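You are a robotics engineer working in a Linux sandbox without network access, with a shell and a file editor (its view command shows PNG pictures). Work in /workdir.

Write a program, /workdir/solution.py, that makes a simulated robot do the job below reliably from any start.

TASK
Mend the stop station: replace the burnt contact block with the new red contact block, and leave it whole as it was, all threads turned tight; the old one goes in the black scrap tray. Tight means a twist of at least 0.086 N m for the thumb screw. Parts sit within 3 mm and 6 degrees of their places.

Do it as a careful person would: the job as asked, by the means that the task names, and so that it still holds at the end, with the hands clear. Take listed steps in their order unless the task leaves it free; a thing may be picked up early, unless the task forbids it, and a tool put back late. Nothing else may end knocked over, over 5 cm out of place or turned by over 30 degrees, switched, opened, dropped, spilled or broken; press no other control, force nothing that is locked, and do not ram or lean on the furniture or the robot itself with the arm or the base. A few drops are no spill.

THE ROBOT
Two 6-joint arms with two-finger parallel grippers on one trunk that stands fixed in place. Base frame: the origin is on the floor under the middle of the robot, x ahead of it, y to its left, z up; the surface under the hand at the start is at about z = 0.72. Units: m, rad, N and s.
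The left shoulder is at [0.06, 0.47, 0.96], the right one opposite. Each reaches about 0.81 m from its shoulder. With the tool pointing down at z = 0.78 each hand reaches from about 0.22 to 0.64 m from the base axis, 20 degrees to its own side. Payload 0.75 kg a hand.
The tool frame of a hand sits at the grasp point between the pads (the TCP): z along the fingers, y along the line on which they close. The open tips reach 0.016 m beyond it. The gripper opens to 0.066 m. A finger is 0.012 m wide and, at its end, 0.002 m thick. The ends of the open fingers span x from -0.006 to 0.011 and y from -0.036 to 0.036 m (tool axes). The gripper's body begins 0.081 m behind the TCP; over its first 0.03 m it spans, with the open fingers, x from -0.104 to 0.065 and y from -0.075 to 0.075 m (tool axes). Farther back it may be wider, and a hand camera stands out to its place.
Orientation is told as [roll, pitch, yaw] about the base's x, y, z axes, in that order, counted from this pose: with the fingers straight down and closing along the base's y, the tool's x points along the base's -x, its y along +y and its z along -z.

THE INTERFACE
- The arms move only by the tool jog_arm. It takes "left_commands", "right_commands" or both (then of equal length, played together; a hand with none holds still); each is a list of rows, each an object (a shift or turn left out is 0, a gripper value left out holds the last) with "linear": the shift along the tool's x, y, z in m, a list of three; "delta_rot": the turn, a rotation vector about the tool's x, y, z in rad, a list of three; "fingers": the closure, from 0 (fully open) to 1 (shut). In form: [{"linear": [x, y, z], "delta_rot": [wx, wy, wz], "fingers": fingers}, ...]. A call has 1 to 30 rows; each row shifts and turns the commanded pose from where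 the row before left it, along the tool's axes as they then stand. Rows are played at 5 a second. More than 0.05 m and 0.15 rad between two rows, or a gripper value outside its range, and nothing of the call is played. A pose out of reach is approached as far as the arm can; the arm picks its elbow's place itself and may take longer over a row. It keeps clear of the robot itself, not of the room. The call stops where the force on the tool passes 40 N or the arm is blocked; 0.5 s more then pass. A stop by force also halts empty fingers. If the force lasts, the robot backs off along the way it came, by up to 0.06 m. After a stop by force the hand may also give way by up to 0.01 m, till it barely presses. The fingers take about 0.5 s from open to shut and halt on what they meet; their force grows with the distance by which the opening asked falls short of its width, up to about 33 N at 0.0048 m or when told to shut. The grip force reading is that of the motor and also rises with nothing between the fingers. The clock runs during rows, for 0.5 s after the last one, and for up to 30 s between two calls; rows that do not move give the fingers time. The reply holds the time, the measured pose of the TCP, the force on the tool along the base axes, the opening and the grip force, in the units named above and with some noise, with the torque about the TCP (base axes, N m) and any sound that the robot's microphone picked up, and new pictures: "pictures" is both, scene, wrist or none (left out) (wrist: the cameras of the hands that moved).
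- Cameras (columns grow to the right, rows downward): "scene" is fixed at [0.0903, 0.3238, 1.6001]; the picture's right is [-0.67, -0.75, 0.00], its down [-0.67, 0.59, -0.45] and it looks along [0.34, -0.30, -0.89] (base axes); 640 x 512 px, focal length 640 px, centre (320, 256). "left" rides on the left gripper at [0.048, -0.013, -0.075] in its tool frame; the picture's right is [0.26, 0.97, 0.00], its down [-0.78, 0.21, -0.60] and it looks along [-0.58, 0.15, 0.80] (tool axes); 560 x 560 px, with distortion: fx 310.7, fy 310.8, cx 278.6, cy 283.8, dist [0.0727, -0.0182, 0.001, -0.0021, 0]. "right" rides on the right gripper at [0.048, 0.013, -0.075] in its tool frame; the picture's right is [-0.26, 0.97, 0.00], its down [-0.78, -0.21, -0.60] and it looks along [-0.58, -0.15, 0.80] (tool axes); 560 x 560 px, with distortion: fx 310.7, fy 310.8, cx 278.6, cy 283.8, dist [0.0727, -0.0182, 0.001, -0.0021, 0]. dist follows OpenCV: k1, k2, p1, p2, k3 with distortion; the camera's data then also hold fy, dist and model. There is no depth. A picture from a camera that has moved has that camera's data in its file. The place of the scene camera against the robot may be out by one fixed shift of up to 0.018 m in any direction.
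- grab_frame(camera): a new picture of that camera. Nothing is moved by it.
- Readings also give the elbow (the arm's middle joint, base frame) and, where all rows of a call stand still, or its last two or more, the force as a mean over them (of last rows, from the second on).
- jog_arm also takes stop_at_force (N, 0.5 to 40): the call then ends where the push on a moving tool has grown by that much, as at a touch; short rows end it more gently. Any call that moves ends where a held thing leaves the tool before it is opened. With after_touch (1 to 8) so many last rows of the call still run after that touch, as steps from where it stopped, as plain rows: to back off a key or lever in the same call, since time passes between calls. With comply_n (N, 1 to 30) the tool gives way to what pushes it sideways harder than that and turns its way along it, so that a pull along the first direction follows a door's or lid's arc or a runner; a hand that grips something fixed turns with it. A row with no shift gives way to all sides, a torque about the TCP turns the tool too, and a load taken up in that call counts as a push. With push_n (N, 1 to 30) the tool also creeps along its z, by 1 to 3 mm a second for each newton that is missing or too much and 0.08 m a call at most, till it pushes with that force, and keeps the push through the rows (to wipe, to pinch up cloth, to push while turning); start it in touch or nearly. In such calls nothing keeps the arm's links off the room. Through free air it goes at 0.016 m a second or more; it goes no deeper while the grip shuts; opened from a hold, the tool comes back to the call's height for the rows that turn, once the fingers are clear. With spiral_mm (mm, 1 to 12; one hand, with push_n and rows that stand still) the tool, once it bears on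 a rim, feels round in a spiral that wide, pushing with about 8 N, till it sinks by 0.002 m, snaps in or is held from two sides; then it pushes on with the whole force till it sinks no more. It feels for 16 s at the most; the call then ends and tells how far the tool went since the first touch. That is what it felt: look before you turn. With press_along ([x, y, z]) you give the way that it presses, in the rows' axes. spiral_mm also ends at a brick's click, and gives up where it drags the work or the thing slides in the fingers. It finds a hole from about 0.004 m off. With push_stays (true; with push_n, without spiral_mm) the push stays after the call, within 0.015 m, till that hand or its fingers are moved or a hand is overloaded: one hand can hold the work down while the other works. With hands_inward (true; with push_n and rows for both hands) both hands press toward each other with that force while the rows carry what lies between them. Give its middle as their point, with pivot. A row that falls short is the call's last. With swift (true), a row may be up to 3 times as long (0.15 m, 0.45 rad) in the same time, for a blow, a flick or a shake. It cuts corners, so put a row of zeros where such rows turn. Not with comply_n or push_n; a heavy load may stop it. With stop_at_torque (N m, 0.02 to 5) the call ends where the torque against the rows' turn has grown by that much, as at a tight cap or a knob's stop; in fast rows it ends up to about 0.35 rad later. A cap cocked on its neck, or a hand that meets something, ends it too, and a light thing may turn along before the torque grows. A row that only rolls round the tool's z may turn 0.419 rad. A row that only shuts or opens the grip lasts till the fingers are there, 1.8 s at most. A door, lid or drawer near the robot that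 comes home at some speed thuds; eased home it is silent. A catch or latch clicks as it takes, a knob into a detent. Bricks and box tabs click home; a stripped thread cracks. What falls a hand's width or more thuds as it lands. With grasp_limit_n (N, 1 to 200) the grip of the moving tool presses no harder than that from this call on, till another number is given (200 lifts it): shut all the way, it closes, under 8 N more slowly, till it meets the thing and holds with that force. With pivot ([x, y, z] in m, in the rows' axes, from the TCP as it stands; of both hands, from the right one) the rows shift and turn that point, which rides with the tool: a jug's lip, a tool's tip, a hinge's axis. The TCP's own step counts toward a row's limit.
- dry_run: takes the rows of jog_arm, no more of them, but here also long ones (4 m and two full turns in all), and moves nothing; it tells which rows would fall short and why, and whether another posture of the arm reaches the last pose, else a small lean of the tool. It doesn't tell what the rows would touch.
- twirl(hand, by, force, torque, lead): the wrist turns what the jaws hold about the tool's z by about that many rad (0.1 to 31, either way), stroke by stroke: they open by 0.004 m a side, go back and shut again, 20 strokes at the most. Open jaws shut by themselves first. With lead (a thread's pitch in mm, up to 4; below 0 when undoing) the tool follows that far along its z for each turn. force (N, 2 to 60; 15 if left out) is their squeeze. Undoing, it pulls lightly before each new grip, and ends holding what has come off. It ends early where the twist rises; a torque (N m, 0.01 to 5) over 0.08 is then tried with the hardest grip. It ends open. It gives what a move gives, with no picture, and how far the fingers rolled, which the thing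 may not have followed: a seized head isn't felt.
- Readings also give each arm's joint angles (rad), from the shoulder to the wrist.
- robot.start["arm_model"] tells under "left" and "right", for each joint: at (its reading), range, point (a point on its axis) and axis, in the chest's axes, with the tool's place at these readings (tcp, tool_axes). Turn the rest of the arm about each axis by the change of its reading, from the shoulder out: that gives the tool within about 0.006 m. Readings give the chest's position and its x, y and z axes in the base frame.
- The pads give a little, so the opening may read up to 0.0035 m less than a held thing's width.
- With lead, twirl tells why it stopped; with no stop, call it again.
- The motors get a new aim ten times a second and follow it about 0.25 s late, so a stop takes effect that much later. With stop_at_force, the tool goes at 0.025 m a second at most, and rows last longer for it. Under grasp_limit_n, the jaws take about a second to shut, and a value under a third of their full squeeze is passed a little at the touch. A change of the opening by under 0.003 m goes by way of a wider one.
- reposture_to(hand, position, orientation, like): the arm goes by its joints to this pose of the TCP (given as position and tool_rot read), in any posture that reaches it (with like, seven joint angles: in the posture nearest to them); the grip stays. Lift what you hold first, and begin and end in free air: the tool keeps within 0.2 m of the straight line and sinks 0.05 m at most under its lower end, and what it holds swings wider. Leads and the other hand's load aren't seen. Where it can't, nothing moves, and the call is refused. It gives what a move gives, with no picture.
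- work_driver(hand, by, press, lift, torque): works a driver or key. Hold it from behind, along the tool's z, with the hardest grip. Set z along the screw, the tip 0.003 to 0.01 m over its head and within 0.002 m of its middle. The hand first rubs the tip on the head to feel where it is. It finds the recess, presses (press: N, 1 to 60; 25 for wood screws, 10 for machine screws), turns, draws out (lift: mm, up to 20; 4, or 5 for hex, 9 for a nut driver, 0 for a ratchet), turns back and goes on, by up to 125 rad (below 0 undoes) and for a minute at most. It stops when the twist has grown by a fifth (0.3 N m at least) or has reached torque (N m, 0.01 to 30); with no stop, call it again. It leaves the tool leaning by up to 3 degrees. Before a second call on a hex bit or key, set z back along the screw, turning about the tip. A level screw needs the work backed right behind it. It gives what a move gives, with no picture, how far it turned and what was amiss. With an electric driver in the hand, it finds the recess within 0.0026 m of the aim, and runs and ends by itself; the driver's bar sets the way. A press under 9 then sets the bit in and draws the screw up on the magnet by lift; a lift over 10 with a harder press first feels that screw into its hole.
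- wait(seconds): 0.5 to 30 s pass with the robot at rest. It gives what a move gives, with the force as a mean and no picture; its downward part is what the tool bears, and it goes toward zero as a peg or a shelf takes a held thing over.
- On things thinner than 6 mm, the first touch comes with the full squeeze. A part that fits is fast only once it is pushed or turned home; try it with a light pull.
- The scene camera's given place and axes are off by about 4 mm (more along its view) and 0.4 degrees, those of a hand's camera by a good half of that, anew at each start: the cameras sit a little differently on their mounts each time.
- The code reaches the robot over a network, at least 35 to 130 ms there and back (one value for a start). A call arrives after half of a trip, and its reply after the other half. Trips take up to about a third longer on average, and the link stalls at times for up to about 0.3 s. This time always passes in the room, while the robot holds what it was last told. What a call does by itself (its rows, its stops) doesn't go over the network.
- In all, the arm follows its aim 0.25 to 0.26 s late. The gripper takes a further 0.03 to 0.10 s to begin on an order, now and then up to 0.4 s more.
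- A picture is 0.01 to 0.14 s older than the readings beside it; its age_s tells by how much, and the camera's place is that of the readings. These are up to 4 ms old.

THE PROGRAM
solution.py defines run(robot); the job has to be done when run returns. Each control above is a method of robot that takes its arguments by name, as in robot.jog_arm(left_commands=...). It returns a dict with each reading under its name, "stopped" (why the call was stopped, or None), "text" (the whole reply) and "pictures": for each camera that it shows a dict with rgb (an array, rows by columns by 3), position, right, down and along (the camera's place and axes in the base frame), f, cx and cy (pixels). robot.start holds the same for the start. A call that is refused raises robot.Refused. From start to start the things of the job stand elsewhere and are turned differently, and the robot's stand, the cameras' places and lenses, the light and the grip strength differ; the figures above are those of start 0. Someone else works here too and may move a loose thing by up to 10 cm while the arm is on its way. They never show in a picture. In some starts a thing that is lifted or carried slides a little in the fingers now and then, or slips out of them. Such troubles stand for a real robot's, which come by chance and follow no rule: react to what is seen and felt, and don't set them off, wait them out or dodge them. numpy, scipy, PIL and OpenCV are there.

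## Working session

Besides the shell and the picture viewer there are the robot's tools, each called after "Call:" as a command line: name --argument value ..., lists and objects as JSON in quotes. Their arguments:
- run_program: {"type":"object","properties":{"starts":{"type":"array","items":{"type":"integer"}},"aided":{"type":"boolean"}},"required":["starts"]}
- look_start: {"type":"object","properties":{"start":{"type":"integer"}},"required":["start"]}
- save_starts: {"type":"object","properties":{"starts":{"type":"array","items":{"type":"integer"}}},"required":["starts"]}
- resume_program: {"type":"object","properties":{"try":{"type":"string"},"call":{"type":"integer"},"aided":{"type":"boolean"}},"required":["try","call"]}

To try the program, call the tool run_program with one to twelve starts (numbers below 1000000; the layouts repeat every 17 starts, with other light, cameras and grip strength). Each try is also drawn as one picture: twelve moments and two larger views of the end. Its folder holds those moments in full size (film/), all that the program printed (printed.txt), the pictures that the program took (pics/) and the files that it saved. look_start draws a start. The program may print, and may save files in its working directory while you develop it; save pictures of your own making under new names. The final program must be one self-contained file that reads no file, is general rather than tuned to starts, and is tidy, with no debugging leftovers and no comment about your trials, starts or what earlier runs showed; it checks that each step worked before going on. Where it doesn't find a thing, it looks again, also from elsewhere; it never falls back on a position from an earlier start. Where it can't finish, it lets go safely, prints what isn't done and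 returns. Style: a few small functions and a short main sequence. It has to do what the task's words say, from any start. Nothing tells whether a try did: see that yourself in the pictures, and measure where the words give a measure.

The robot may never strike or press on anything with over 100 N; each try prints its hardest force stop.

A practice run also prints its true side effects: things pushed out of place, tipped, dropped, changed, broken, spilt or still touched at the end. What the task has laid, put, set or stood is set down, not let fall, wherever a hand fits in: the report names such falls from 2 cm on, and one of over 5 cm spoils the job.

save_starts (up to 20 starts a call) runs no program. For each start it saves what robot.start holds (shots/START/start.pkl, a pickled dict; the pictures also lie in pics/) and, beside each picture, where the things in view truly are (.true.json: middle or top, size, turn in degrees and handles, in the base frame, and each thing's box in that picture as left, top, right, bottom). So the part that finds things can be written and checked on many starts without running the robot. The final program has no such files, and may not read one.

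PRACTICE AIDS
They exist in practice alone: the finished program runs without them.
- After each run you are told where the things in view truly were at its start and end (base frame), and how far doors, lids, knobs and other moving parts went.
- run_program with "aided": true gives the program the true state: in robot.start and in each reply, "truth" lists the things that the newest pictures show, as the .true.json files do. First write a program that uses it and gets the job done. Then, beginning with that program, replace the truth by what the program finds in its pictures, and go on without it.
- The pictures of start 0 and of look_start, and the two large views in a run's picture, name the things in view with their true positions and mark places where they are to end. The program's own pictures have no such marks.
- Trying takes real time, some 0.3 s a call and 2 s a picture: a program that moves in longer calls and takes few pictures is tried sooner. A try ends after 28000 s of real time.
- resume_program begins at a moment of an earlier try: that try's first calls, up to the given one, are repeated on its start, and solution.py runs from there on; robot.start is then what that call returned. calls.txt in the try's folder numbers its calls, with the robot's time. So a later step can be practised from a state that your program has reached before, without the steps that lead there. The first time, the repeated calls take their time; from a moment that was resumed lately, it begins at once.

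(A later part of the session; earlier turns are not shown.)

```bash
cd /workdir; cat dev/f_job.py
```

```text
# ---------------------------------------------------------------- the job

STANDS = [(0, (0.3, 0.5)), (0, (0.3, 0.3)), (0, (0.42, 0.25)), (0, (0.32, 0.05)), (1, (0.34, 0.0))]


def loose_block(name, shape):
    faces = tuple(block_faces(shape))
    return Thing(name, spread=SMALL, leans=(0, 10, 20, 25, 30), faces=faces, **faces[0])


def by_the_ends(thing):
    """A block as it is gripped the long way."""
    length = np.ptp(thing.points[:, 1])
    return replace(thing, yaws=(0, np.pi), width=length - MM, opening=length + 9 * MM)


class Job:
    """The hands, the things, and the steps; each step can be begun again after a trouble."""

    def __init__(self, robot):
        self.hands = self.left, self.right = Hand(robot, 'left'), Hand(robot, 'right')
        self.left.other, self.right.other = self.right, self.left
        self.lid = Thing('lid', LID, LARGE, period=2 * np.pi, height=75, yaws=(0,), width=0.03, opening=0.045)
        self.plate = Thing('plate', PLATE, LARGE, height=56, yaws=(np.pi / 2,), width=0.055, squeeze=18)
        self.new, self.burnt = loose_block('new block', block('red')), loose_block('burnt block', BURNT)
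        self.base, self.tray = Thing('base', BOSSES + PLATE, LARGE), Thing('tray', TRAY, SMALL)
        self.station, self.on_table, self.caught = self.lid, [self.lid], set(SCREWS)
        self.home = self.free = self.seat = self.sound = None

    def refresh(self, thing):
        """Looks for a thing, unless its place is known."""
        if not thing.sure:
            find(self.hands, thing, [other for other in self.on_table if other not in (thing, self.tray)])

    def find_things(self):
        for thing in (self.new, self.tray):
            self.refresh(thing)
            self.on_table += [thing] * (thing not in self.on_table)

    def calibrate(self):
        calibrate(self.hands, self.lid)
        self.home, self.lid.sure = self.lid.place, True

    def survey(self):
        self.refresh(self.lid)
        self.free = survey([(self.hands[k], point, EYES[0]) for k, point in STANDS], self.lid)

    def free_places(self, thing, yaws, margin):
        """The places for a thing, and the room at each, with a margin round the other things of the job."""
        others = [other for other in self.on_table if other is not thing]
        return free_places(self.free & np.all([other.beside(FIELD, margin) for other in others], 0), thing, yaws)

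    def overreach(self, places):
        """By how much the station, at these places (x, y, yaw), lies beyond what the hands reach."""
        def at(x, y):
            spun = (x + 1j * y) * MM * np.exp(1j * places[:, 2])
            return places[:, :2] + np.c_[spun.real, spun.imag]

        far = [np.minimum(*(hand.distance(at(*screw)) for hand in self.hands)) - 0.592 for screw in SCREWS]
        near = [TRUNK_FRONT + 0.085 - at(*screw)[:, 0] for screw in SCREWS]
        return np.max([*far, *near, self.right.distance(at(50, 0)) - 0.705, self.left.distance(at(0, 0)) - 0.58], 0)

    def slide_station(self, place):
        """Slides the shut station over the table by the collar of its middle button."""
        hand, lid = self.left, self.lid
        grasp(hand, lid, grip_on(hand, lid, lid), lid)
        hold, lid.sure = inv(hand.pose) @ lid.place, False
        hand.move(raised(lid.place, 3 * MM) @ inv(hold), 0.002)
        hand.settle(raised(place, 3 * MM) @ inv(hold), 4.5 * MM, 0.006)
        hand.move(place @ inv(hold), 0.002)
        hand.load, hand.hold = lid, hold
        release(hand, 0)
        look(hand, lid)

    def draw_station_near(self):
        self.refresh(self.lid)
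        now = np.r_[self.lid.place[:2, 3], yaw_of(self.lid.place)]
        if self.overreach(now[None])[0] > 0:
            self.survey()
            places, room = self.free_places(self.lid, now[2] + np.arange(-24, 25, 6) * DEG, 0.012)
            beyond = self.overreach(places)
            cost = np.linalg.norm((places - now) * [1, 1, 0.1], axis=1)
            cost += 2 * np.maximum(0.012 - room, 0) + 3 * np.maximum(beyond + 0.012, 0)
            self.slide_station(cheapest(places, cost, (room > 4 * MM) & (beyond < -3 * MM), 'station'))

    def slide_station_back(self):
        self.refresh(self.lid)
        moved = difference(self.lid.place, self.home)
        if np.linalg.norm(moved[:2]) > 0.02 or abs(moved[5]) > 10 * DEG:
            self.slide_station(self.home)

    def screw_hand(self, screw):
        self.refresh(self.lid)
        left, right = (hand.distance(self.lid.at(*screw, 0)) for hand in self.hands)
        return self.left if left < max(0.57, right) else self.right

    def undo(self, screw):
        """Turns a screw till it is out of its thread; it stays in the lid."""
        hand, lid = self.screw_hand(screw), self.lid
        rise = np.clip(screw_rise(hand, lid, screw) - 1, 0, TRAVEL)
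        reach_screw(hand, lid, screw, -1)
        for k in range(min(8, 2 + int((TRAVEL - rise) / PITCH * 2 * np.pi / STROKE))):
            rise, _ = stroke(hand, lid, screw, rise, roll_rows(-STROKE), 18 if k else FULL)
        if screw_rise(hand, lid, screw) < 0.6 * TRAVEL:
            raise Trouble('the screw has not come up')
        self.caught.discard(screw)

    def tighten(self, screw):
        hand, lid = self.screw_hand(screw), self.lid
        rise, resists = np.clip(screw_rise(hand, lid, screw), 0, TRAVEL), False
        reach_screw(hand, lid, screw, 1)
        for _ in range(13):
            if (resists or rise < PITCH) and pull_tight(hand, lid, screw, rise):
                break
            rise, resists = stroke(hand, lid, screw, rise, roll_rows(STROKE), stop_at_torque=0.9 * TIGHT)
        else:
            raise Trouble('the screw does not get tight')
        if screw_rise(hand, lid, screw) > 0.4 * TRAVEL:
            raise Trouble('the screw has not gone down')

    def shut(self):
        """Whether the lid sits on the base. Each time that it comes to, its screws catch in their threads."""
        lid = self.lid
        if self.station is self.base and self.left.load is not lid:
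            self.refresh(lid)
            if seated(lid, self.base):
                lid.rest, lid.fallen, self.station, self.caught = 0, False, lid, set(SCREWS)
                self.on_table = [thing for thing in self.on_table if thing not in (lid, self.base)] + [lid]
        return self.station is lid

    def lower_lid(self):
        carry(self.left, self.base.place)
        push_home(self.left, self.base, np.eye(4), 11.5, 5)
        look(self.left, self.lid)

    def take(self, thing):
        """Gets the lid or the plate into the left hand."""
        if self.left.load is not thing:
            self.refresh(thing)
            grasp(self.left, thing, grip_on(self.left, thing, self.station), thing)
            if thing is self.station:
                self.base.place, self.base.sure, self.station = thing.level, True, self.base
                self.on_table.append(self.base)
            lift(self.left, thing)

    def storing_place(self, thing):
        """A free place near the left arm, and out of the right arm's way, for the lid or the plate."""
        now = np.r_[self.station.place[:2, 3], yaw_of(self.station.place)]
        places, room = self.free_places(thing, now[2] + np.arange(-45, 91, 15) * DEG, 0.022)
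        cost = np.linalg.norm((places - now) * [1, 1, 0.08], axis=1) + 12 * np.maximum(0.02 - room, 0)
        handy = (abs(self.left.distance(places) - 0.38) < 0.14) & (self.right.distance(places) > 0.86)
        return cheapest(places, cost, handy & (room > 4 * MM), thing.name)

    def meeting_place(self, thing):
        """A free place for a block that one hand reaches upright, and the other by leaning along the block."""
        places, room = self.free_places(thing, [hand.bearing((0.35, 0)) + np.pi / 2 for hand in self.hands], 8 * MM)
        by_left = places[:, 2] == places[0, 2]
        left, right = (hand.distance(places) for hand in self.hands)
        leaning, straight = np.where(by_left, [left, right], [right, left])
        cost = 8 * np.maximum(0.028 - room, 0) + np.maximum(left, 0.56) + 0.5 * np.maximum(right, 0.56)
        handy = (leaning < 0.645) & (straight < 0.575) & (places[:, 0] > TRUNK_FRONT + 0.095)
        return cheapest(places, cost, handy & (room > 8 * MM), thing.name)

    def put_down(self, hand):
        thing = hand.load
        place = self.storing_place(thing) if thing in (self.lid, self.plate) else self.meeting_place(thing)
        try:
            place = landing(hand, place, self.station, thing.leans)
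            carry(hand, place)
            if thing is self.lid and gone(scene(hand), self.base):
                self.lower_lid()
                raise Trouble('the base has come up with the lid')
            set_down(hand, place)
        except Trouble:
            self.free &= np.linalg.norm(FIELD - place[:3, 3], axis=2) > 0.01
            raise
        self.on_table += [thing] * (thing not in self.on_table)
        look(hand, thing)

    def lay_aside(self, thing):
        if thing.place is None:
            thing.place, thing.sure = self.base.level, True
        self.take(thing)
        self.put_down(self.left)

    def take_lid_off(self):
        if self.shut():
            for screw in sorted(self.caught):
                self.undo(screw)
        self.lay_aside(self.lid)

    def take_back(self, thing):
        """Gets the lid or the plate squarely into the left hand; if it lies askew it is first laid flat."""
        self.refresh(self.base)
        self.refresh(thing)
        if thing.askew:
            self.lay_aside(thing)
        self.take(thing)

    def find_burnt_seat(self):
        """Tells the two red seats apart: only the sound block has a white plunger."""
        hand, base = self.left, self.base
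        base.shape = open_base(hidden=RED_SEATS)
        self.refresh(base)
        local = upright([-0.04, 0, 0.1], np.pi / 2)
        hand.hover(base.place @ local)
        hand.fingers(OPEN)
        view = approach(hand, base, local, (10,))
        plungers = [apply(base.place, box(2, 2, 34, 34, x)) for x in RED_SEATS]
        white = view.sample(view.layer('white'), np.array(plungers))[0].mean(1)
        if white.min() > 0.6 * white.max():
            raise Trouble('the burnt block cannot be told from the sound one')
        burnt, sound = np.array(RED_SEATS)[white.argsort()]
        self.seat, self.sound = pose(p=np.array([burnt, 0, SEAT_FLOOR]) * MM), sound
        base.shape = open_base([sound], [burnt])

    def pull_burnt(self):
        hand, base, burnt = self.left, self.base, self.burnt
        if burnt.place is not None:
            return
        self.refresh(base)
        hold_down(self.right, base, self.seat)
        seated = replace(burnt, leans=(0,), place=base.place @ self.seat)
        grasp(hand, seated, grip_on(hand, seated, base), base)
        start = hand.pose
        for _ in range(4):
            if hand.pose[2, 3] < start[2, 3] + 9 * MM:
                hand.move(raised(start, 0.013), 0.002)
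        if 'pop' not in hand.heard + self.right.heard:
            hand.move(start, 0.002)
            raise Trouble('the burnt block does not come out')
        burnt.place, burnt.sure, base.shape = hand.pose @ inv(start) @ seated.place, True, open_base([self.sound])
        self.right.state = 'busy'
        lift(hand, burnt)

    def fetch(self, hand, thing):
        """Gets a block into a hand; if that has no proper grip on it there, the block is first moved."""
        if thing not in (hand.load, hand.other.load):
            self.refresh(thing)
            for way, taker in product((thing, by_the_ends(thing)), (hand, hand.other)):
                grip = grip_on(taker, way, self.station)
                if grip is not None:
                    break
            grasp(taker, way, grip, thing)
            lift(taker, thing)
        holder = hand if hand.load is thing else hand.other
        if holder is not hand or hand.span > thing.opening:
            self.put_down(holder)
            grasp(hand, thing, grip_on(hand, thing, self.station), thing)
            lift(hand, thing)

    def in_tray(self, hand):
        middle = on_table(*self.tray.place[:2, 3], hand.bearing(self.tray.place[:3, 3]) + np.pi / 2)
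        return landing(hand, middle, self.station, (*hand.load.leans, 40))

    def scrap_burnt(self):
        burnt, tray = self.burnt, self.tray
        self.refresh(tray)
        hand = self.left if self.left.distance(tray.place[:3, 3]) < 0.675 else self.right
        self.fetch(hand, burnt)
        carry(hand, self.in_tray(hand))
        look(hand, tray, 0.03)
        set_down(hand, self.in_tray(hand), 4 * MM)
        if rust_in(hand.view(), tray) < 120:
            burnt.sure = False
            raise Trouble('the burnt block does not show in the tray')
        self.on_table = [thing for thing in self.on_table if thing is not burnt]

    def fit_new(self):
        hand, base, new = self.left, self.base, self.new
        self.refresh(base)
        self.refresh(new)
        if new.shape is not new.faces[0]['shape']:
            raise Trouble('the new block has fallen over')
        self.fetch(hand, new)
        seat = inv(base.place) @ landing(hand, base.place @ self.seat, base)
        carry(hand, base.place @ seat)
        loose = not hangs_on(hand, base, seat)
        if loose:
            approach(hand, base, seat, (45, 19, 11))
        push_home(hand, base, seat, SEAT_RIM - SEAT_FLOOR, 10, snaps=loose)
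        base.shape = open_base(RED_SEATS)
        self.on_table.remove(new)

    def fit_plate(self):
        hand, base = self.left, self.base
        self.take_back(self.plate)
        carry(hand, base.place)
        approach(hand, base, np.eye(4), (50, 13))
        push_home(hand, base, np.eye(4), 7.5, 4)
        look(hand, self.plate)
        if not seated(self.plate, base):
            raise Trouble('the plate does not sit flat on the base')
        base.shape, base.place = BOSSES + PLATE, self.plate.place
        self.on_table.remove(self.plate)

    def look_past_lid(self):
        """Measures the base with the lid held beside it. If the lid has just been on it, it may hang on the screws."""
        hand, base = self.left, self.base
        may_hang = not base.beside(hand.pose[:3, 3])
        far, near = (pose(p=[0, y, 0]) for y in (0.088, -0.1))
        aside = far if hand.distance((base.place @ far)[:3, 3]) < 0.58 else near
        carry(hand, base.place @ aside)
        try:
            approach(hand, base, aside, (52,))
        except Trouble:
            if base.sure or not may_hang:
                raise
        base.place, base.sure = base.level, True

    def fit_lid(self):
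        if not self.shut():
            self.take_back(self.lid)
            self.look_past_lid()
            self.lower_lid()
        if not self.shut():
            raise Trouble('the lid does not sit flat on the base')

    def rise_clear(self, hand):
        """Takes a hand up. A lid that has the base hanging on it may be too heavy, and is then set down again."""
        start = hand.pose
        try:
            hand.rise(start[2, 3] + 0.02, 0.005)
            hand.rise(carry_height(hand) if hand.load else CLEAR)
        except Trouble:
            if hand.load is not self.lid or hand.lost:
                raise
            hand.settle(start, 3 * MM, 0.005)
            for _ in range(3):
                hand.press(4)
            let_go(hand)

    def back_off(self):
        """After a trouble: lets go of what is not being carried, and rises clear."""
        for hand in self.hands:
            if hand.state != 'parked':
                hand.jog([STILL] * 5)
                if hand.lost:
                    let_go(hand)
                if not hand.load and hand.gap > 2 * MM:
                    hand.fingers(min(hand.gap + 0.01, OPEN))
                self.rise_clear(hand)

    def insist(self, step, *args):
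        """Does a step, trying again after a trouble. False if it can't be done."""
        for attempt in range(6):
            try:
                if attempt:
                    self.back_off()
                step(*args)
                return True
            except (Trouble, self.left.robot.Refused) as trouble:
                print('Trouble:', trouble)
        return False

    def leave(self):
        """Sets down what the hands still hold, and takes them clear."""
        self.back_off()
        for hand in self.hands:
            if hand.load:
                self.put_down(hand)
            hand.park()


def cheapest(places, cost, allowed, name):
    if not allowed.any():
        raise Trouble(f'there is no free place for the {name}')
    return on_table(*places[allowed][cost[allowed].argmin()])


def run(robot):
    job = Job(robot)
    steps = [('find the station', job.calibrate),
             ('find the new block and the tray', job.find_things),
             ('draw the station into reach', job.draw_station_near),
             *(('undo a screw', job.undo, screw) for screw in SCREWS),
             ('find room on the table', job.survey),
             ('take the lid off', job.take_lid_off),
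             ('take the plate off', job.lay_aside, job.plate),
             ('find the burnt block', job.find_burnt_seat),
             ('pull the burnt block', job.pull_burnt),
             ('put the burnt block in the tray', job.scrap_burnt),
             ('fit the new block', job.fit_new),
             ('put the plate back', job.fit_plate),
             ('put the lid back', job.fit_lid),
             *(('tighten a screw', job.tighten, screw) for screw in SCREWS),
             ('slide the station back', job.slide_station_back)]
    while steps and job.insist(*steps[0][1:]):
        steps.pop(0)
    job.insist(job.leave)
    print('Not done: ' + '; '.join(step[0] for step in steps) if steps else 'Done.')
```

Call:
run_program --starts '[1067,1068,1069,1070,1071,1072,1073,1074,1075,1076,1077,1078]'

```text
start 1067: the program ran to its end; ended at 1691 s after 903 calls; force stops 0; side effects: none; picture: runs/067_start1067/film.png
truly, at the start (base frame, m): stop station base middle [0.387, 0.124, 0.741], turned -93.0 degrees; stop station lid middle [0.386, 0.115, 0.764], turned -93.0 degrees; red contact block middle [0.47, 0.155, 0.735], turned 115.0 degrees; red button head middle [0.389, 0.165, 0.789], turned -93.0 degrees; green button head middle [0.386, 0.115, 0.784], turned -93.0 degrees; blue button head middle [0.383, 0.065, 0.784], turned -93.0 degrees; thumb screw middle [0.366, 0.211, 0.762], turned -93.0 degrees; thumb screw middle [0.418, 0.208, 0.762], turned -93.0 degrees; thumb screw middle [0.355, 0.022, 0.762], turned -93.0 degrees; thumb screw middle [0.407, 0.019, 0.762], turned -93.0 degrees; black scrap tray top [0.512, -0.026, 0.724], turned -50.0 degrees; screw stand middle [0.47, 0.345, 0.744], turned -90.0 degrees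; black scrap tray middle [0.512, -0.026, 0.732], turned -50.0 degrees; circuit board middle [0.63, 0.28, 0.729], turned -86.0 degrees; flash button middle [0.642, 0.06, 0.772], slid to -0.0 (shut 0.0, open 0.004); test button middle [0.642, 0.11, 0.772], slid to -0.0 (shut 0.0, open 0.004)
truly, at the end (base frame, m): stop station base middle [0.391, 0.123, 0.741], turned -94.0 degrees; stop station lid middle [0.391, 0.114, 0.764], turned -94.0 degrees; red button head middle [0.394, 0.164, 0.789], turned -94.0 degrees; green button head middle [0.391, 0.114, 0.784], turned -94.0 degrees; blue button head middle [0.388, 0.064, 0.784], turned -94.0 degrees; thumb screw middle [0.371, 0.21, 0.762], turned -137.0 degrees; thumb screw middle [0.422, 0.207, 0.762], turned -133.0 degrees; thumb screw middle [0.359, 0.021, 0.762], turned -140.0 degrees; thumb screw middle [0.411, 0.017, 0.762], turned -167.0 degrees; burnt contact block middle [0.51, -0.028, 0.739], turned 134.0 degrees; black scrap tray top [0.514, -0.023, 0.724], turned -50.0 degrees; screw stand middle [0.47, 0.345, 0.744], turned -90.0 degrees; small white cup middle [0.63, 0.5, 0.759], turned -90.0 degrees
truly, parts that move: flash button slides from 0 (shut) to 4 (open) mm: -0 at the start, -0 to -0 on the way, -0 at the end; test button slides from 0 (shut) to 4 (open) mm: -0 at the start, -0 to -0 on the way, -0 at the end; tester lid clamp turns from 0 (shut) to 90 (open) degrees: 90 at the start, 90 to 90 on the way, 90 at the end; tester lid turns from 0 (shut) to 100 (open) degrees: -0 at the start, -0 to -0 on the way, -0 at the end; sprung pin bed slides from 0 (shut) to 1 (open) mm: -0 at the start, -0 to -0 on the way, -0 at the end
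Done.

start 1068: the program ran to its end; ended at 1743 s after 933 calls; force stops 0; side effects: none; picture: runs/067_start1068/film.png
truly, at the start (base frame, m): stop station base middle [0.364, 0.076, 0.741], turned -91.0 degrees; stop station lid middle [0.364, 0.067, 0.764], turned -91.0 degrees; red contact block middle [0.492, 0.199, 0.735], turned 73.0 degrees; red button head middle [0.364, 0.117, 0.789], turned -91.0 degrees; green button head middle [0.364, 0.067, 0.784], turned -91.0 degrees; blue button head middle [0.363, 0.017, 0.784], turned -91.0 degrees; thumb screw middle [0.339, 0.163, 0.762], turned -91.0 degrees; thumb screw middle [0.391, 0.162, 0.762], turned -91.0 degrees; thumb screw middle [0.336, -0.027, 0.762], turned -91.0 degrees; thumb screw middle [0.388, -0.028, 0.762], turned -91.0 degrees; black scrap tray top [0.488, -0.048, 0.724], turned -124.0 degrees; screw stand middle [0.47, 0.295, 0.744], turned -90.0 degrees; black scrap tray middle [0.488, -0.048, 0.732], turned -124.0 degrees; circuit board middle [0.63, 0.23, 0.729], turned -86.0 degrees; flash button middle [0.642, 0.01, 0.772], slid to -0.0 (shut 0.0, open 0.004); test button middle [0.642, 0.06, 0.772], slid to -0.0 (shut 0.0, open 0.004)
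truly, at the end (base frame, m): stop station base middle [0.364, 0.077, 0.741], turned -91.0 degrees; stop station lid middle [0.364, 0.068, 0.764], turned -91.0 degrees; red button head middle [0.364, 0.118, 0.789], turned -91.0 degrees; green button head middle [0.364, 0.068, 0.784], turned -91.0 degrees; blue button head middle [0.363, 0.018, 0.784], turned -91.0 degrees; thumb screw middle [0.339, 0.163, 0.762], turned -136.0 degrees; thumb screw middle [0.391, 0.162, 0.762], turned -134.0 degrees; thumb screw middle [0.337, -0.027, 0.762], turned -135.0 degrees; thumb screw middle [0.389, -0.028, 0.762], turned -133.0 degrees; burnt contact block middle [0.488, -0.047, 0.739], turned 132.0 degrees; black scrap tray top [0.489, -0.046, 0.724], turned -124.0 degrees; screw stand middle [0.47, 0.295, 0.744], turned -90.0 degrees
truly, parts that move: flash button slides from 0 (shut) to 4 (open) mm: -0 at the start, -0 to -0 on the way, -0 at the end; test button slides from 0 (shut) to 4 (open) mm: -0 at the start, -0 to -0 on the way, -0 at the end; tester lid clamp turns from 0 (shut) to 90 (open) degrees: 90 at the start, 90 to 90 on the way, 90 at the end; tester lid turns from 0 (shut) to 100 (open) degrees: -0 at the start, -0 to -0 on the way, -0 at the end; sprung pin bed slides from 0 (shut) to 1 (open) mm: -0 at the start, -0 to -0 on the way, -0 at the end
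Done.

start 1069: the program ran to its end; ended at 1498 s after 800 calls; force stops 0; side effects: none; picture: runs/067_start1069/film.png
truly, at the start (base frame, m): stop station base middle [0.39, 0.136, 0.741], turned -108.0 degrees; stop station lid middle [0.387, 0.127, 0.764], turned -108.0 degrees; red contact block middle [0.352, 0.322, 0.735], turned -75.0 degrees; red button head middle [0.403, 0.175, 0.789], turned -108.0 degrees; green button head middle [0.387, 0.127, 0.784], turned -108.0 degrees; blue button head middle [0.372, 0.08, 0.784], turned -108.0 degrees; thumb screw middle [0.392, 0.226, 0.762], turned -108.0 degrees; thumb screw middle [0.441, 0.21, 0.762], turned -108.0 degrees; thumb screw middle [0.333, 0.045, 0.762], turned -108.0 degrees; thumb screw middle [0.382, 0.029, 0.762], turned -108.0 degrees; black scrap tray top [0.531, 0.039, 0.724], turned -112.0 degrees; screw stand middle [0.47, 0.345, 0.744], turned -90.0 degrees; black scrap tray middle [0.531, 0.039, 0.732], turned -112.0 degrees; circuit board middle [0.63, 0.28, 0.729], turned -86.0 degrees; small white cup middle [0.63, 0.5, 0.759], turned -90.0 degrees; battery pack middle [0.67, 0.4, 0.731], turned -80.0 degrees
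truly, at the end (base frame, m): stop station base middle [0.373, 0.143, 0.741], turned -112.0 degrees; stop station lid middle [0.37, 0.135, 0.764], turned -112.0 degrees; red button head middle [0.388, 0.182, 0.789], turned -112.0 degrees; green button head middle [0.37, 0.135, 0.784], turned -112.0 degrees; blue button head middle [0.351, 0.089, 0.784], turned -112.0 degrees; thumb screw middle [0.381, 0.233, 0.762], turned -156.0 degrees; thumb screw middle [0.429, 0.214, 0.762], turned -156.0 degrees; thumb screw middle [0.31, 0.057, 0.762], turned 144.0 degrees; thumb screw middle [0.358, 0.037, 0.762], turned -157.0 degrees; burnt contact block middle [0.53, 0.04, 0.739], turned -132.0 degrees; black scrap tray top [0.531, 0.038, 0.724], turned -112.0 degrees; screw stand middle [0.47, 0.345, 0.744], turned -90.0 degrees; small white cup middle [0.63, 0.5, 0.759], turned -90.0 degrees
truly, parts that move: flash button slides from 0 (shut) to 4 (open) mm: -0 at the start, -0 to -0 on the way, -0 at the end; test button slides from 0 (shut) to 4 (open) mm: -0 at the start, -0 to -0 on the way, -0 at the end; tester lid clamp turns from 0 (shut) to 90 (open) degrees: 90 at the start, 90 to 90 on the way, 90 at the end; tester lid turns from 0 (shut) to 100 (open) degrees: -0 at the start, -0 to -0 on the way, -0 at the end; sprung pin bed slides from 0 (shut) to 1 (open) mm: -0 at the start, -0 to -0 on the way, -0 at the end
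Done.

start 1070: the program ran to its end; ended at 1687 s after 903 calls; force stops 0; side effects: none; picture: runs/067_start1070/film.png
truly, at the start (base frame, m): stop station base middle [0.407, 0.041, 0.741], turned -97.0 degrees; stop station lid middle [0.406, 0.032, 0.764], turned -97.0 degrees; red contact block middle [0.319, -0.095, 0.735], turned -65.0 degrees; red button head middle [0.412, 0.081, 0.789], turned -97.0 degrees; green button head middle [0.406, 0.032, 0.784], turned -97.0 degrees; blue button head middle [0.399, -0.018, 0.784], turned -97.0 degrees; thumb screw middle [0.392, 0.129, 0.762], turned -97.0 degrees; thumb screw middle [0.444, 0.123, 0.762], turned -97.0 degrees; thumb screw middle [0.368, -0.059, 0.762], turned -97.0 degrees; thumb screw middle [0.419, -0.066, 0.762], turned -97.0 degrees; black scrap tray top [0.406, -0.185, 0.724], turned -97.0 degrees; screw stand middle [0.42, 0.195, 0.744], turned -90.0 degrees; black scrap tray middle [0.406, -0.185, 0.732], turned -97.0 degrees; circuit board middle [0.58, 0.13, 0.729], turned -86.0 degrees; test button middle [0.592, -0.04, 0.772], slid to -0.0 (shut 0.0, open 0.004); flash button middle [0.592, -0.09, 0.772], slid to -0.0 (shut 0.0, open 0.004)
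truly, at the end (base frame, m): stop station base middle [0.391, 0.038, 0.741], turned -95.0 degrees; stop station lid middle [0.39, 0.028, 0.764], turned -95.0 degrees; red button head middle [0.394, 0.078, 0.789], turned -95.0 degrees; green button head middle [0.39, 0.028, 0.784], turned -95.0 degrees; blue button head middle [0.387, -0.021, 0.784], turned -95.0 degrees; thumb screw middle [0.372, 0.125, 0.762], turned -138.0 degrees; thumb screw middle [0.424, 0.121, 0.762], turned -136.0 degrees; thumb screw middle [0.357, -0.064, 0.762], turned -127.0 degrees; thumb screw middle [0.409, -0.068, 0.762], turned -155.0 degrees; burnt contact block middle [0.407, -0.185, 0.739], turned 129.0 degrees; black scrap tray top [0.407, -0.185, 0.724], turned -97.0 degrees; screw stand middle [0.42, 0.195, 0.744], turned -90.0 degrees; black scrap tray middle [0.407, -0.185, 0.732], turned -97.0 degrees
truly, parts that move: test button slides from 0 (shut) to 4 (open) mm: -0 at the start, -0 to -0 on the way, -0 at the end; flash button slides from 0 (shut) to 4 (open) mm: -0 at the start, -0 to -0 on the way, -0 at the end; tester lid clamp turns from 0 (shut) to 90 (open) degrees: 90 at the start, 90 to 90 on the way, 90 at the end; tester lid turns from 0 (shut) to 100 (open) degrees: -0 at the start, -0 to -0 on the way, -0 at the end; sprung pin bed slides from 0 (shut) to 1 (open) mm: -0 at the start, -0 to -0 on the way, -0 at the end
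Done.

start 1071: the program ran to its end; ended at 1649 s after 850 calls; force stops 0; side effects: none; picture: runs/067_start1071/film.png
truly, at the start (base frame, m): stop station base middle [0.372, 0.187, 0.741], turned -113.0 degrees; stop station lid middle [0.368, 0.179, 0.764], turned -113.0 degrees; red contact block middle [0.361, -0.006, 0.735], turned -170.0 degrees; red button head middle [0.387, 0.225, 0.789], turned -113.0 degrees; green button head middle [0.368, 0.179, 0.784], turned -113.0 degrees; blue button head middle [0.349, 0.133, 0.784], turned -113.0 degrees; thumb screw middle [0.381, 0.277, 0.762], turned -113.0 degrees; thumb screw middle [0.429, 0.257, 0.762], turned -113.0 degrees; thumb screw middle [0.308, 0.101, 0.762], turned -113.0 degrees; thumb screw middle [0.356, 0.081, 0.762], turned -113.0 degrees; black scrap tray top [0.459, -0.04, 0.724], turned -104.0 degrees; screw stand middle [0.42, 0.345, 0.744], turned -90.0 degrees; circuit board middle [0.58, 0.28, 0.729], turned -86.0 degrees; small white cup middle [0.58, 0.5, 0.759], turned -90.0 degrees; battery pack middle [0.62, 0.4, 0.731], turned -80.0 degrees; test button middle [0.592, 0.11, 0.772], slid to -0.0 (shut 0.0, open 0.004)
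truly, at the end (base frame, m): stop station base middle [0.372, 0.188, 0.741], turned -112.0 degrees; stop station lid middle [0.369, 0.18, 0.764], turned -112.0 degrees; red button head middle [0.388, 0.226, 0.789], turned -112.0 degrees; green button head middle [0.369, 0.18, 0.784], turned -112.0 degrees; blue button head middle [0.35, 0.133, 0.784], turned -112.0 degrees; thumb screw middle [0.381, 0.278, 0.762], turned -154.0 degrees; thumb screw middle [0.429, 0.258, 0.762], turned -152.0 degrees; thumb screw middle [0.309, 0.102, 0.762], turned -152.0 degrees; thumb screw middle [0.357, 0.082, 0.762], turned -144.0 degrees; burnt contact block middle [0.456, -0.035, 0.739], turned -142.0 degrees; black scrap tray top [0.459, -0.04, 0.724], turned -104.0 degrees; screw stand middle [0.42, 0.345, 0.744], turned -90.0 degrees; small white cup middle [0.58, 0.5, 0.759], turned -90.0 degrees; battery pack middle [0.62, 0.4, 0.731], turned -80.0 degrees; circuit board middle [0.58, 0.28, 0.729], turned -86.0 degrees
truly, parts that move: test button slides from 0 (shut) to 4 (open) mm: -0 at the start, -0 to -0 on the way, -0 at the end; flash button slides from 0 (shut) to 4 (open) mm: -0 at the start, -0 to -0 on the way, -0 at the end; tester lid clamp turns from 0 (shut) to 90 (open) degrees: 90 at the start, 90 to 90 on the way, 90 at the end
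Done.

start 1072: the program ran to its end; ended at 1726 s after 983 calls; force stops 0; side effects: none; picture: runs/067_start1072/film.png
truly, at the start (base frame, m): stop station base middle [0.351, 0.075, 0.741], turned -73.0 degrees; stop station lid middle [0.353, 0.066, 0.764], turned -73.0 degrees; red contact block middle [0.461, 0.065, 0.735], turned -133.0 degrees; red button head middle [0.339, 0.114, 0.789], turned -73.0 degrees; green button head middle [0.353, 0.066, 0.784], turned -73.0 degrees; blue button head middle [0.368, 0.018, 0.784], turned -73.0 degrees; thumb screw middle [0.301, 0.15, 0.762], turned -73.0 degrees; thumb screw middle [0.351, 0.165, 0.762], turned -73.0 degrees; thumb screw middle [0.355, -0.032, 0.762], turned -73.0 degrees; thumb screw middle [0.405, -0.017, 0.762], turned -73.0 degrees; black scrap tray top [0.41, -0.149, 0.724], turned -157.0 degrees; screw stand middle [0.42, 0.245, 0.744], turned -90.0 degrees; black scrap tray middle [0.41, -0.149, 0.732], turned -157.0 degrees; circuit board middle [0.58, 0.18, 0.729], turned -86.0 degrees; flash button middle [0.592, -0.04, 0.772], slid to -0.0 (shut 0.0, open 0.004); test button middle [0.592, 0.01, 0.772], slid to -0.0 (shut 0.0, open 0.004)
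truly, at the end (base frame, m): stop station base middle [0.335, 0.083, 0.741], turned -77.0 degrees; stop station lid middle [0.337, 0.075, 0.764], turned -77.0 degrees; red button head middle [0.326, 0.123, 0.789], turned -77.0 degrees; green button head middle [0.337, 0.075, 0.784], turned -77.0 degrees; blue button head middle [0.348, 0.026, 0.784], turned -77.0 degrees; thumb screw middle [0.29, 0.161, 0.762], turned -174.0 degrees; thumb screw middle [0.341, 0.173, 0.762], turned -122.0 degrees; thumb screw middle [0.333, -0.024, 0.762], turned -109.0 degrees; thumb screw middle [0.384, -0.012, 0.762], turned -114.0 degrees; burnt contact block middle [0.411, -0.148, 0.739], turned 133.0 degrees; black scrap tray top [0.411, -0.148, 0.724], turned -157.0 degrees; screw stand middle [0.42, 0.245, 0.744], turned -90.0 degrees; small white cup middle [0.58, 0.4, 0.759], turned -90.0 degrees; water bottle middle [0.68, 0.56, 0.826], turned -70.0 degrees
truly, parts that move: flash button slides from 0 (shut) to 4 (open) mm: -0 at the start, -0 to -0 on the way, -0 at the end; test button slides from 0 (shut) to 4 (open) mm: -0 at the start, -0 to -0 on the way, -0 at the end; tester lid clamp turns from 0 (shut) to 90 (open) degrees: 90 at the start, 90 to 90 on the way, 90 at the end; tester lid turns from 0 (shut) to 100 (open) degrees: -0 at the start, -0 to -0 on the way, -0 at the end
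Done.

start 1073: the program ran to its end; ended at 1768 s after 970 calls; force stops 0; side effects: none; picture: runs/067_start1073/film.png
truly, at the start (base frame, m): stop station base middle [0.38, 0.043, 0.741], turned -125.0 degrees; stop station lid middle [0.375, 0.035, 0.764], turned -125.0 degrees; red contact block middle [0.322, -0.141, 0.735], turned 130.0 degrees; red button head middle [0.403, 0.077, 0.789], turned -125.0 degrees; green button head middle [0.375, 0.035, 0.784], turned -125.0 degrees; blue button head middle [0.347, -0.006, 0.784], turned -125.0 degrees; thumb screw middle [0.408, 0.128, 0.762], turned -125.0 degrees; thumb screw middle [0.45, 0.099, 0.762], turned -125.0 degrees; thumb screw middle [0.3, -0.028, 0.762], turned -125.0 degrees; thumb screw middle [0.342, -0.058, 0.762], turned -125.0 degrees; black scrap tray top [0.437, -0.164, 0.724], turned 101.0 degrees; screw stand middle [0.42, 0.195, 0.744], turned -90.0 degrees; black scrap tray middle [0.437, -0.164, 0.732], turned 101.0 degrees; flash button middle [0.592, -0.09, 0.772], slid to -0.0 (shut 0.0, open 0.004); test button middle [0.592, -0.04, 0.772], slid to -0.0 (shut 0.0, open 0.004); circuit board middle [0.58, 0.13, 0.729], turned -86.0 degrees
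truly, at the end (base frame, m): stop station base middle [0.38, 0.043, 0.741], turned -124.0 degrees; stop station lid middle [0.375, 0.036, 0.764], turned -125.0 degrees; red button head middle [0.403, 0.077, 0.789], turned -125.0 degrees; green button head middle [0.375, 0.036, 0.784], turned -125.0 degrees; blue button head middle [0.346, -0.006, 0.784], turned -125.0 degrees; thumb screw middle [0.407, 0.128, 0.762], turned -167.0 degrees; thumb screw middle [0.45, 0.099, 0.762], turned -170.0 degrees; thumb screw middle [0.299, -0.028, 0.762], turned -159.0 degrees; thumb screw middle [0.342, -0.058, 0.762], turned -149.0 degrees; burnt contact block middle [0.44, -0.163, 0.739], turned 128.0 degrees; black scrap tray top [0.437, -0.164, 0.724], turned 101.0 degrees; small white cup middle [0.58, 0.35, 0.759], turned -90.0 degrees; screw stand middle [0.42, 0.195, 0.744], turned -90.0 degrees; water bottle middle [0.68, 0.51, 0.826], turned -70.0 degrees
truly, parts that move: flash button slides from 0 (shut) to 4 (open) mm: -0 at the start, -0 to -0 on the way, -0 at the end; test button slides from 0 (shut) to 4 (open) mm: -0 at the start, -0 to -0 on the way, -0 at the end; tester lid clamp turns from 0 (shut) to 90 (open) degrees: 90 at the start, 90 to 90 on the way, 90 at the end; tester lid turns from 0 (shut) to 100 (open) degrees: -0 at the start, -0 to -0 on the way, -0 at the end
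Done.

start 1074: the program ran to its end; ended at 1812 s after 1014 calls; force stops 0; side effects: none; picture: runs/067_start1074/film.png
truly, at the start (base frame, m): stop station base middle [0.457, 0.13, 0.741], turned -63.0 degrees; stop station lid middle [0.461, 0.122, 0.764], turned -63.0 degrees; red contact block middle [0.332, 0.207, 0.735], turned -136.0 degrees; red button head middle [0.439, 0.167, 0.789], turned -63.0 degrees; green button head middle [0.461, 0.122, 0.784], turned -63.0 degrees; blue button head middle [0.484, 0.078, 0.784], turned -63.0 degrees; thumb screw middle [0.395, 0.195, 0.762], turned -63.0 degrees; thumb screw middle [0.442, 0.219, 0.762], turned -63.0 degrees; thumb screw middle [0.481, 0.026, 0.762], turned -63.0 degrees; thumb screw middle [0.527, 0.049, 0.762], turned -63.0 degrees; black scrap tray top [0.498, -0.066, 0.724], turned -101.0 degrees; black scrap tray middle [0.498, -0.066, 0.732], turned -101.0 degrees; screw stand middle [0.47, 0.295, 0.744], turned -90.0 degrees; flash button middle [0.642, 0.01, 0.772], slid to -0.0 (shut 0.0, open 0.004); test button middle [0.642, 0.06, 0.772], slid to -0.0 (shut 0.0, open 0.004); tester lid clamp middle [0.721, -0.118, 0.817], turned to 90.0 degrees (shut 0.0, open 90.0)
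truly, at the end (base frame, m): stop station base middle [0.459, 0.131, 0.741], turned -63.0 degrees; stop station lid middle [0.464, 0.123, 0.764], turned -63.0 degrees; red button head middle [0.441, 0.167, 0.789], turned -63.0 degrees; green button head middle [0.464, 0.123, 0.784], turned -63.0 degrees; blue button head middle [0.486, 0.078, 0.784], turned -63.0 degrees; thumb screw middle [0.397, 0.196, 0.762], turned -106.0 degrees; thumb screw middle [0.443, 0.219, 0.762], turned -105.0 degrees; thumb screw middle [0.483, 0.027, 0.762], turned -124.0 degrees; thumb screw middle [0.53, 0.05, 0.762], turned -105.0 degrees; burnt contact block middle [0.502, -0.066, 0.739], turned 132.0 degrees; black scrap tray top [0.5, -0.065, 0.724], turned -101.0 degrees; screw stand middle [0.47, 0.295, 0.744], turned -90.0 degrees; small white cup middle [0.63, 0.45, 0.759], turned -90.0 degrees
truly, parts that move: flash button slides from 0 (shut) to 4 (open) mm: -0 at the start, -0 to -0 on the way, -0 at the end; test button slides from 0 (shut) to 4 (open) mm: -0 at the start, -0 to -0 on the way, -0 at the end; tester lid clamp turns from 0 (shut) to 90 (open) degrees: 90 at the start, 90 to 90 on the way, 90 at the end; tester lid turns from 0 (shut) to 100 (open) degrees: -0 at the start, -0 to -0 on the way, -0 at the end
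Trouble: the left hand was stopped in row 17 (left hand): the held thing left the tool; the commanded pose is now the measured one
Done.

start 1075: the program ran to its end; ended at 1956 s after 1004 calls; force stops 0; side effects: none; picture: runs/067_start1075/film.png
truly, at the start (base frame, m): stop station base middle [0.351, -0.022, 0.741], turned -138.0 degrees; stop station lid middle [0.344, -0.028, 0.764], turned -138.0 degrees; red contact block middle [0.406, 0.117, 0.735], turned 100.0 degrees; red button head middle [0.381, 0.006, 0.789], turned -138.0 degrees; green button head middle [0.344, -0.028, 0.784], turned -138.0 degrees; blue button head middle [0.307, -0.062, 0.784], turned -138.0 degrees; thumb screw middle [0.397, 0.055, 0.762], turned -138.0 degrees; thumb screw middle [0.432, 0.017, 0.762], turned -138.0 degrees; thumb screw middle [0.256, -0.073, 0.762], turned -138.0 degrees; thumb screw middle [0.291, -0.111, 0.762], turned -138.0 degrees; black scrap tray top [0.343, -0.195, 0.724], turned -81.0 degrees; screw stand middle [0.37, 0.195, 0.744], turned -90.0 degrees; black scrap tray middle [0.343, -0.195, 0.732], turned -81.0 degrees; test button middle [0.542, -0.04, 0.772], slid to -0.0 (shut 0.0, open 0.004); circuit board middle [0.53, 0.13, 0.729], turned -86.0 degrees; flash button middle [0.542, -0.09, 0.772], slid to -0.0 (shut 0.0, open 0.004)
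truly, at the end (base frame, m): stop station base middle [0.349, -0.024, 0.741], turned -138.0 degrees; stop station lid middle [0.342, -0.03, 0.764], turned -138.0 degrees; red button head middle [0.379, 0.003, 0.789], turned -138.0 degrees; green button head middle [0.342, -0.03, 0.784], turned -138.0 degrees; blue button head middle [0.304, -0.063, 0.784], turned -138.0 degrees; thumb screw middle [0.396, 0.053, 0.762], turned 163.0 degrees; thumb screw middle [0.43, 0.014, 0.762], turned 165.0 degrees; thumb screw middle [0.254, -0.073, 0.762], turned -125.0 degrees; thumb screw middle [0.288, -0.112, 0.762], turned -178.0 degrees; burnt contact block middle [0.345, -0.196, 0.739], turned 134.0 degrees; black scrap tray top [0.343, -0.195, 0.724], turned -81.0 degrees; screw stand middle [0.37, 0.195, 0.744], turned -90.0 degrees; black scrap tray middle [0.343, -0.195, 0.732], turned -81.0 degrees; battery pack middle [0.57, 0.25, 0.731], turned -80.0 degrees; green cup nest middle [0.705, -0.615, 0.857], turned -90.0 degrees
truly, parts that move: test button slides from 0 (shut) to 4 (open) mm: -0 at the start, -0 to -0 on the way, -0 at the end; flash button slides from 0 (shut) to 4 (open) mm: -0 at the start, -0 to -0 on the way, -0 at the end; tester lid clamp turns from 0 (shut) to 90 (open) degrees: 90 at the start, 90 to 90 on the way, 90 at the end; tester lid turns from 0 (shut) to 100 (open) degrees: -0 at the start, -0 to -0 on the way, -0 at the end; sprung pin bed slides from 0 (shut) to 1 (open) mm: -0 at the start, -0 to -0 on the way, -0 at the end
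Trouble: the lid is not where it was
Trouble: the left hand was stopped in row 2 (left hand): the held thing left the tool; the commanded pose is now the measured one
Done.

start 1076: the program ran to its end; ended at 1492 s after 809 calls; force stops 0; side effects: none; picture: runs/067_start1076/film.png
truly, at the start (base frame, m): stop station base middle [0.329, 0.149, 0.741], turned -91.0 degrees; stop station lid middle [0.329, 0.14, 0.764], turned -91.0 degrees; red contact block middle [0.262, 0.083, 0.735], turned 15.0 degrees; red button head middle [0.33, 0.19, 0.789], turned -91.0 degrees; green button head middle [0.329, 0.14, 0.784], turned -91.0 degrees; blue button head middle [0.328, 0.09, 0.784], turned -91.0 degrees; thumb screw middle [0.305, 0.236, 0.762], turned -91.0 degrees; thumb screw middle [0.357, 0.235, 0.762], turned -91.0 degrees; thumb screw middle [0.301, 0.046, 0.762], turned -91.0 degrees; thumb screw middle [0.353, 0.045, 0.762], turned -91.0 degrees; black scrap tray top [0.453, 0.026, 0.724], turned 56.0 degrees; screw stand middle [0.42, 0.395, 0.744], turned -90.0 degrees; black scrap tray middle [0.453, 0.026, 0.732], turned 56.0 degrees; circuit board middle [0.58, 0.33, 0.729], turned -86.0 degrees; test button middle [0.592, 0.16, 0.772], slid to -0.0 (shut 0.0, open 0.004); battery pack middle [0.62, 0.45, 0.731], turned -80.0 degrees
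truly, at the end (base frame, m): stop station base middle [0.329, 0.151, 0.741], turned -91.0 degrees; stop station lid middle [0.329, 0.142, 0.764], turned -91.0 degrees; red button head middle [0.33, 0.192, 0.789], turned -91.0 degrees; green button head middle [0.329, 0.142, 0.784], turned -91.0 degrees; blue button head middle [0.328, 0.092, 0.784], turned -91.0 degrees; thumb screw middle [0.304, 0.238, 0.762], turned -137.0 degrees; thumb screw middle [0.356, 0.237, 0.762], turned -136.0 degrees; thumb screw middle [0.301, 0.048, 0.762], turned -150.0 degrees; thumb screw middle [0.353, 0.047, 0.762], turned -128.0 degrees; burnt contact block middle [0.452, 0.028, 0.739], turned -137.0 degrees; black scrap tray top [0.453, 0.025, 0.724], turned 56.0 degrees; screw stand middle [0.42, 0.395, 0.744], turned -90.0 degrees; circuit board middle [0.58, 0.33, 0.729], turned -86.0 degrees
truly, parts that move: test button slides from 0 (shut) to 4 (open) mm: -0 at the start, -0 to -0 on the way, -0 at the end; flash button slides from 0 (shut) to 4 (open) mm: -0 at the start, -0 to -0 on the way, -0 at the end; tester lid clamp turns from 0 (shut) to 90 (open) degrees: 90 at the start, 90 to 90 on the way, 90 at the end; tester lid turns from 0 (shut) to 100 (open) degrees: -0 at the start, -0 to -0 on the way, -0 at the end; sprung pin bed slides from 0 (shut) to 1 (open) mm: -0 at the start, -0 to -0 on the way, -0 at the end
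Done.

start 1077: the program ran to its end; ended at 1728 s after 887 calls; force stops 0; side effects: none; picture: runs/067_start1077/film.png
truly, at the start (base frame, m): stop station base middle [0.46, 0.212, 0.741], turned -127.0 degrees; stop station lid middle [0.455, 0.205, 0.764], turned -127.0 degrees; red contact block middle [0.384, 0.063, 0.735], turned 34.0 degrees; red button head middle [0.485, 0.245, 0.789], turned -127.0 degrees; green button head middle [0.455, 0.205, 0.784], turned -127.0 degrees; blue button head middle [0.424, 0.165, 0.784], turned -127.0 degrees; thumb screw middle [0.492, 0.296, 0.762], turned -127.0 degrees; thumb screw middle [0.533, 0.265, 0.762], turned -127.0 degrees; thumb screw middle [0.376, 0.145, 0.762], turned -127.0 degrees; thumb screw middle [0.418, 0.114, 0.762], turned -127.0 degrees; black scrap tray top [0.515, 0.029, 0.724], turned -94.0 degrees; screw stand middle [0.47, 0.395, 0.744], turned -90.0 degrees; black scrap tray middle [0.515, 0.029, 0.732], turned -94.0 degrees; circuit board middle [0.63, 0.33, 0.729], turned -86.0 degrees; test button middle [0.642, 0.16, 0.772], slid to -0.0 (shut 0.0, open 0.004); flash button middle [0.642, 0.11, 0.772], slid to -0.0 (shut 0.0, open 0.004)
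truly, at the end (base frame, m): stop station base middle [0.463, 0.213, 0.741], turned -127.0 degrees; stop station lid middle [0.457, 0.206, 0.764], turned -127.0 degrees; red button head middle [0.487, 0.246, 0.789], turned -127.0 degrees; green button head middle [0.457, 0.206, 0.784], turned -127.0 degrees; blue button head middle [0.427, 0.167, 0.784], turned -127.0 degrees; thumb screw middle [0.494, 0.298, 0.762], turned -163.0 degrees; thumb screw middle [0.535, 0.266, 0.762], turned -162.0 degrees; thumb screw middle [0.379, 0.147, 0.762], turned -165.0 degrees; thumb screw middle [0.42, 0.115, 0.762], turned 132.0 degrees; burnt contact block middle [0.513, 0.03, 0.739], turned -136.0 degrees; black scrap tray top [0.519, 0.025, 0.724], turned -94.0 degrees; screw stand middle [0.47, 0.395, 0.744], turned -90.0 degrees
truly, parts that move: test button slides from 0 (shut) to 4 (open) mm: -0 at the start, -0 to -0 on the way, -0 at the end; flash button slides from 0 (shut) to 4 (open) mm: -0 at the start, -0 to -0 on the way, -0 at the end; tester lid clamp turns from 0 (shut) to 90 (open) degrees: 90 at the start, 90 to 90 on the way, 90 at the end; tester lid turns from 0 (shut) to 100 (open) degrees: -0 at the start, -0 to -0 on the way, -0 at the end
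Trouble: the place for the lid is out of reach
Done.

start 1078: the program ran to its end; ended at 1669 s after 850 calls; force stops 0; side effects: none; picture: runs/067_start1078/film.png
truly, at the start (base frame, m): stop station base middle [0.32, 0.157, 0.741], turned -87.0 degrees; stop station lid middle [0.321, 0.148, 0.764], turned -87.0 degrees; red contact block middle [0.3, -0.071, 0.735], turned -13.0 degrees; red button head middle [0.318, 0.198, 0.789], turned -87.0 degrees; green button head middle [0.321, 0.148, 0.784], turned -87.0 degrees; blue button head middle [0.324, 0.098, 0.784], turned -87.0 degrees; thumb screw middle [0.289, 0.241, 0.762], turned -87.0 degrees; thumb screw middle [0.341, 0.244, 0.762], turned -87.0 degrees; thumb screw middle [0.301, 0.052, 0.762], turned -87.0 degrees; thumb screw middle [0.352, 0.055, 0.762], turned -87.0 degrees; black scrap tray top [0.454, 0.105, 0.724], turned -31.0 degrees; screw stand middle [0.42, 0.345, 0.744], turned -90.0 degrees; circuit board middle [0.58, 0.28, 0.729], turned -86.0 degrees; black scrap tray middle [0.454, 0.105, 0.732], turned -31.0 degrees; small white cup middle [0.58, 0.5, 0.759], turned -90.0 degrees; battery pack middle [0.62, 0.4, 0.731], turned -80.0 degrees
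truly, at the end (base frame, m): stop station base middle [0.313, 0.165, 0.741], turned -90.0 degrees; stop station lid middle [0.313, 0.156, 0.764], turned -90.0 degrees; red button head middle [0.313, 0.206, 0.789], turned -90.0 degrees; green button head middle [0.313, 0.156, 0.784], turned -90.0 degrees; blue button head middle [0.313, 0.106, 0.784], turned -90.0 degrees; thumb screw middle [0.287, 0.251, 0.762], turned -135.0 degrees; thumb screw middle [0.339, 0.251, 0.762], turned -148.0 degrees; thumb screw middle [0.288, 0.061, 0.762], turned -133.0 degrees; thumb screw middle [0.34, 0.061, 0.762], turned -138.0 degrees; burnt contact block middle [0.458, 0.102, 0.739], turned -133.0 degrees; black scrap tray top [0.455, 0.105, 0.724], turned -31.0 degrees; screw stand middle [0.42, 0.345, 0.744], turned -90.0 degrees; small white cup middle [0.58, 0.5, 0.759], turned -90.0 degrees; battery pack middle [0.62, 0.4, 0.731], turned -80.0 degrees; circuit board middle [0.58, 0.28, 0.729], turned -86.0 degrees
truly, parts that move: flash button slides from 0 (shut) to 4 (open) mm: -0 at the start, -0 to -0 on the way, -0 at the end; test button slides from 0 (shut) to 4 (open) mm: -0 at the start, -0 to -0 on the way, -0 at the end; tester lid clamp turns from 0 (shut) to 90 (open) degrees: 90 at the start, 90 to 90 on the way, 90 at the end
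Done.
```

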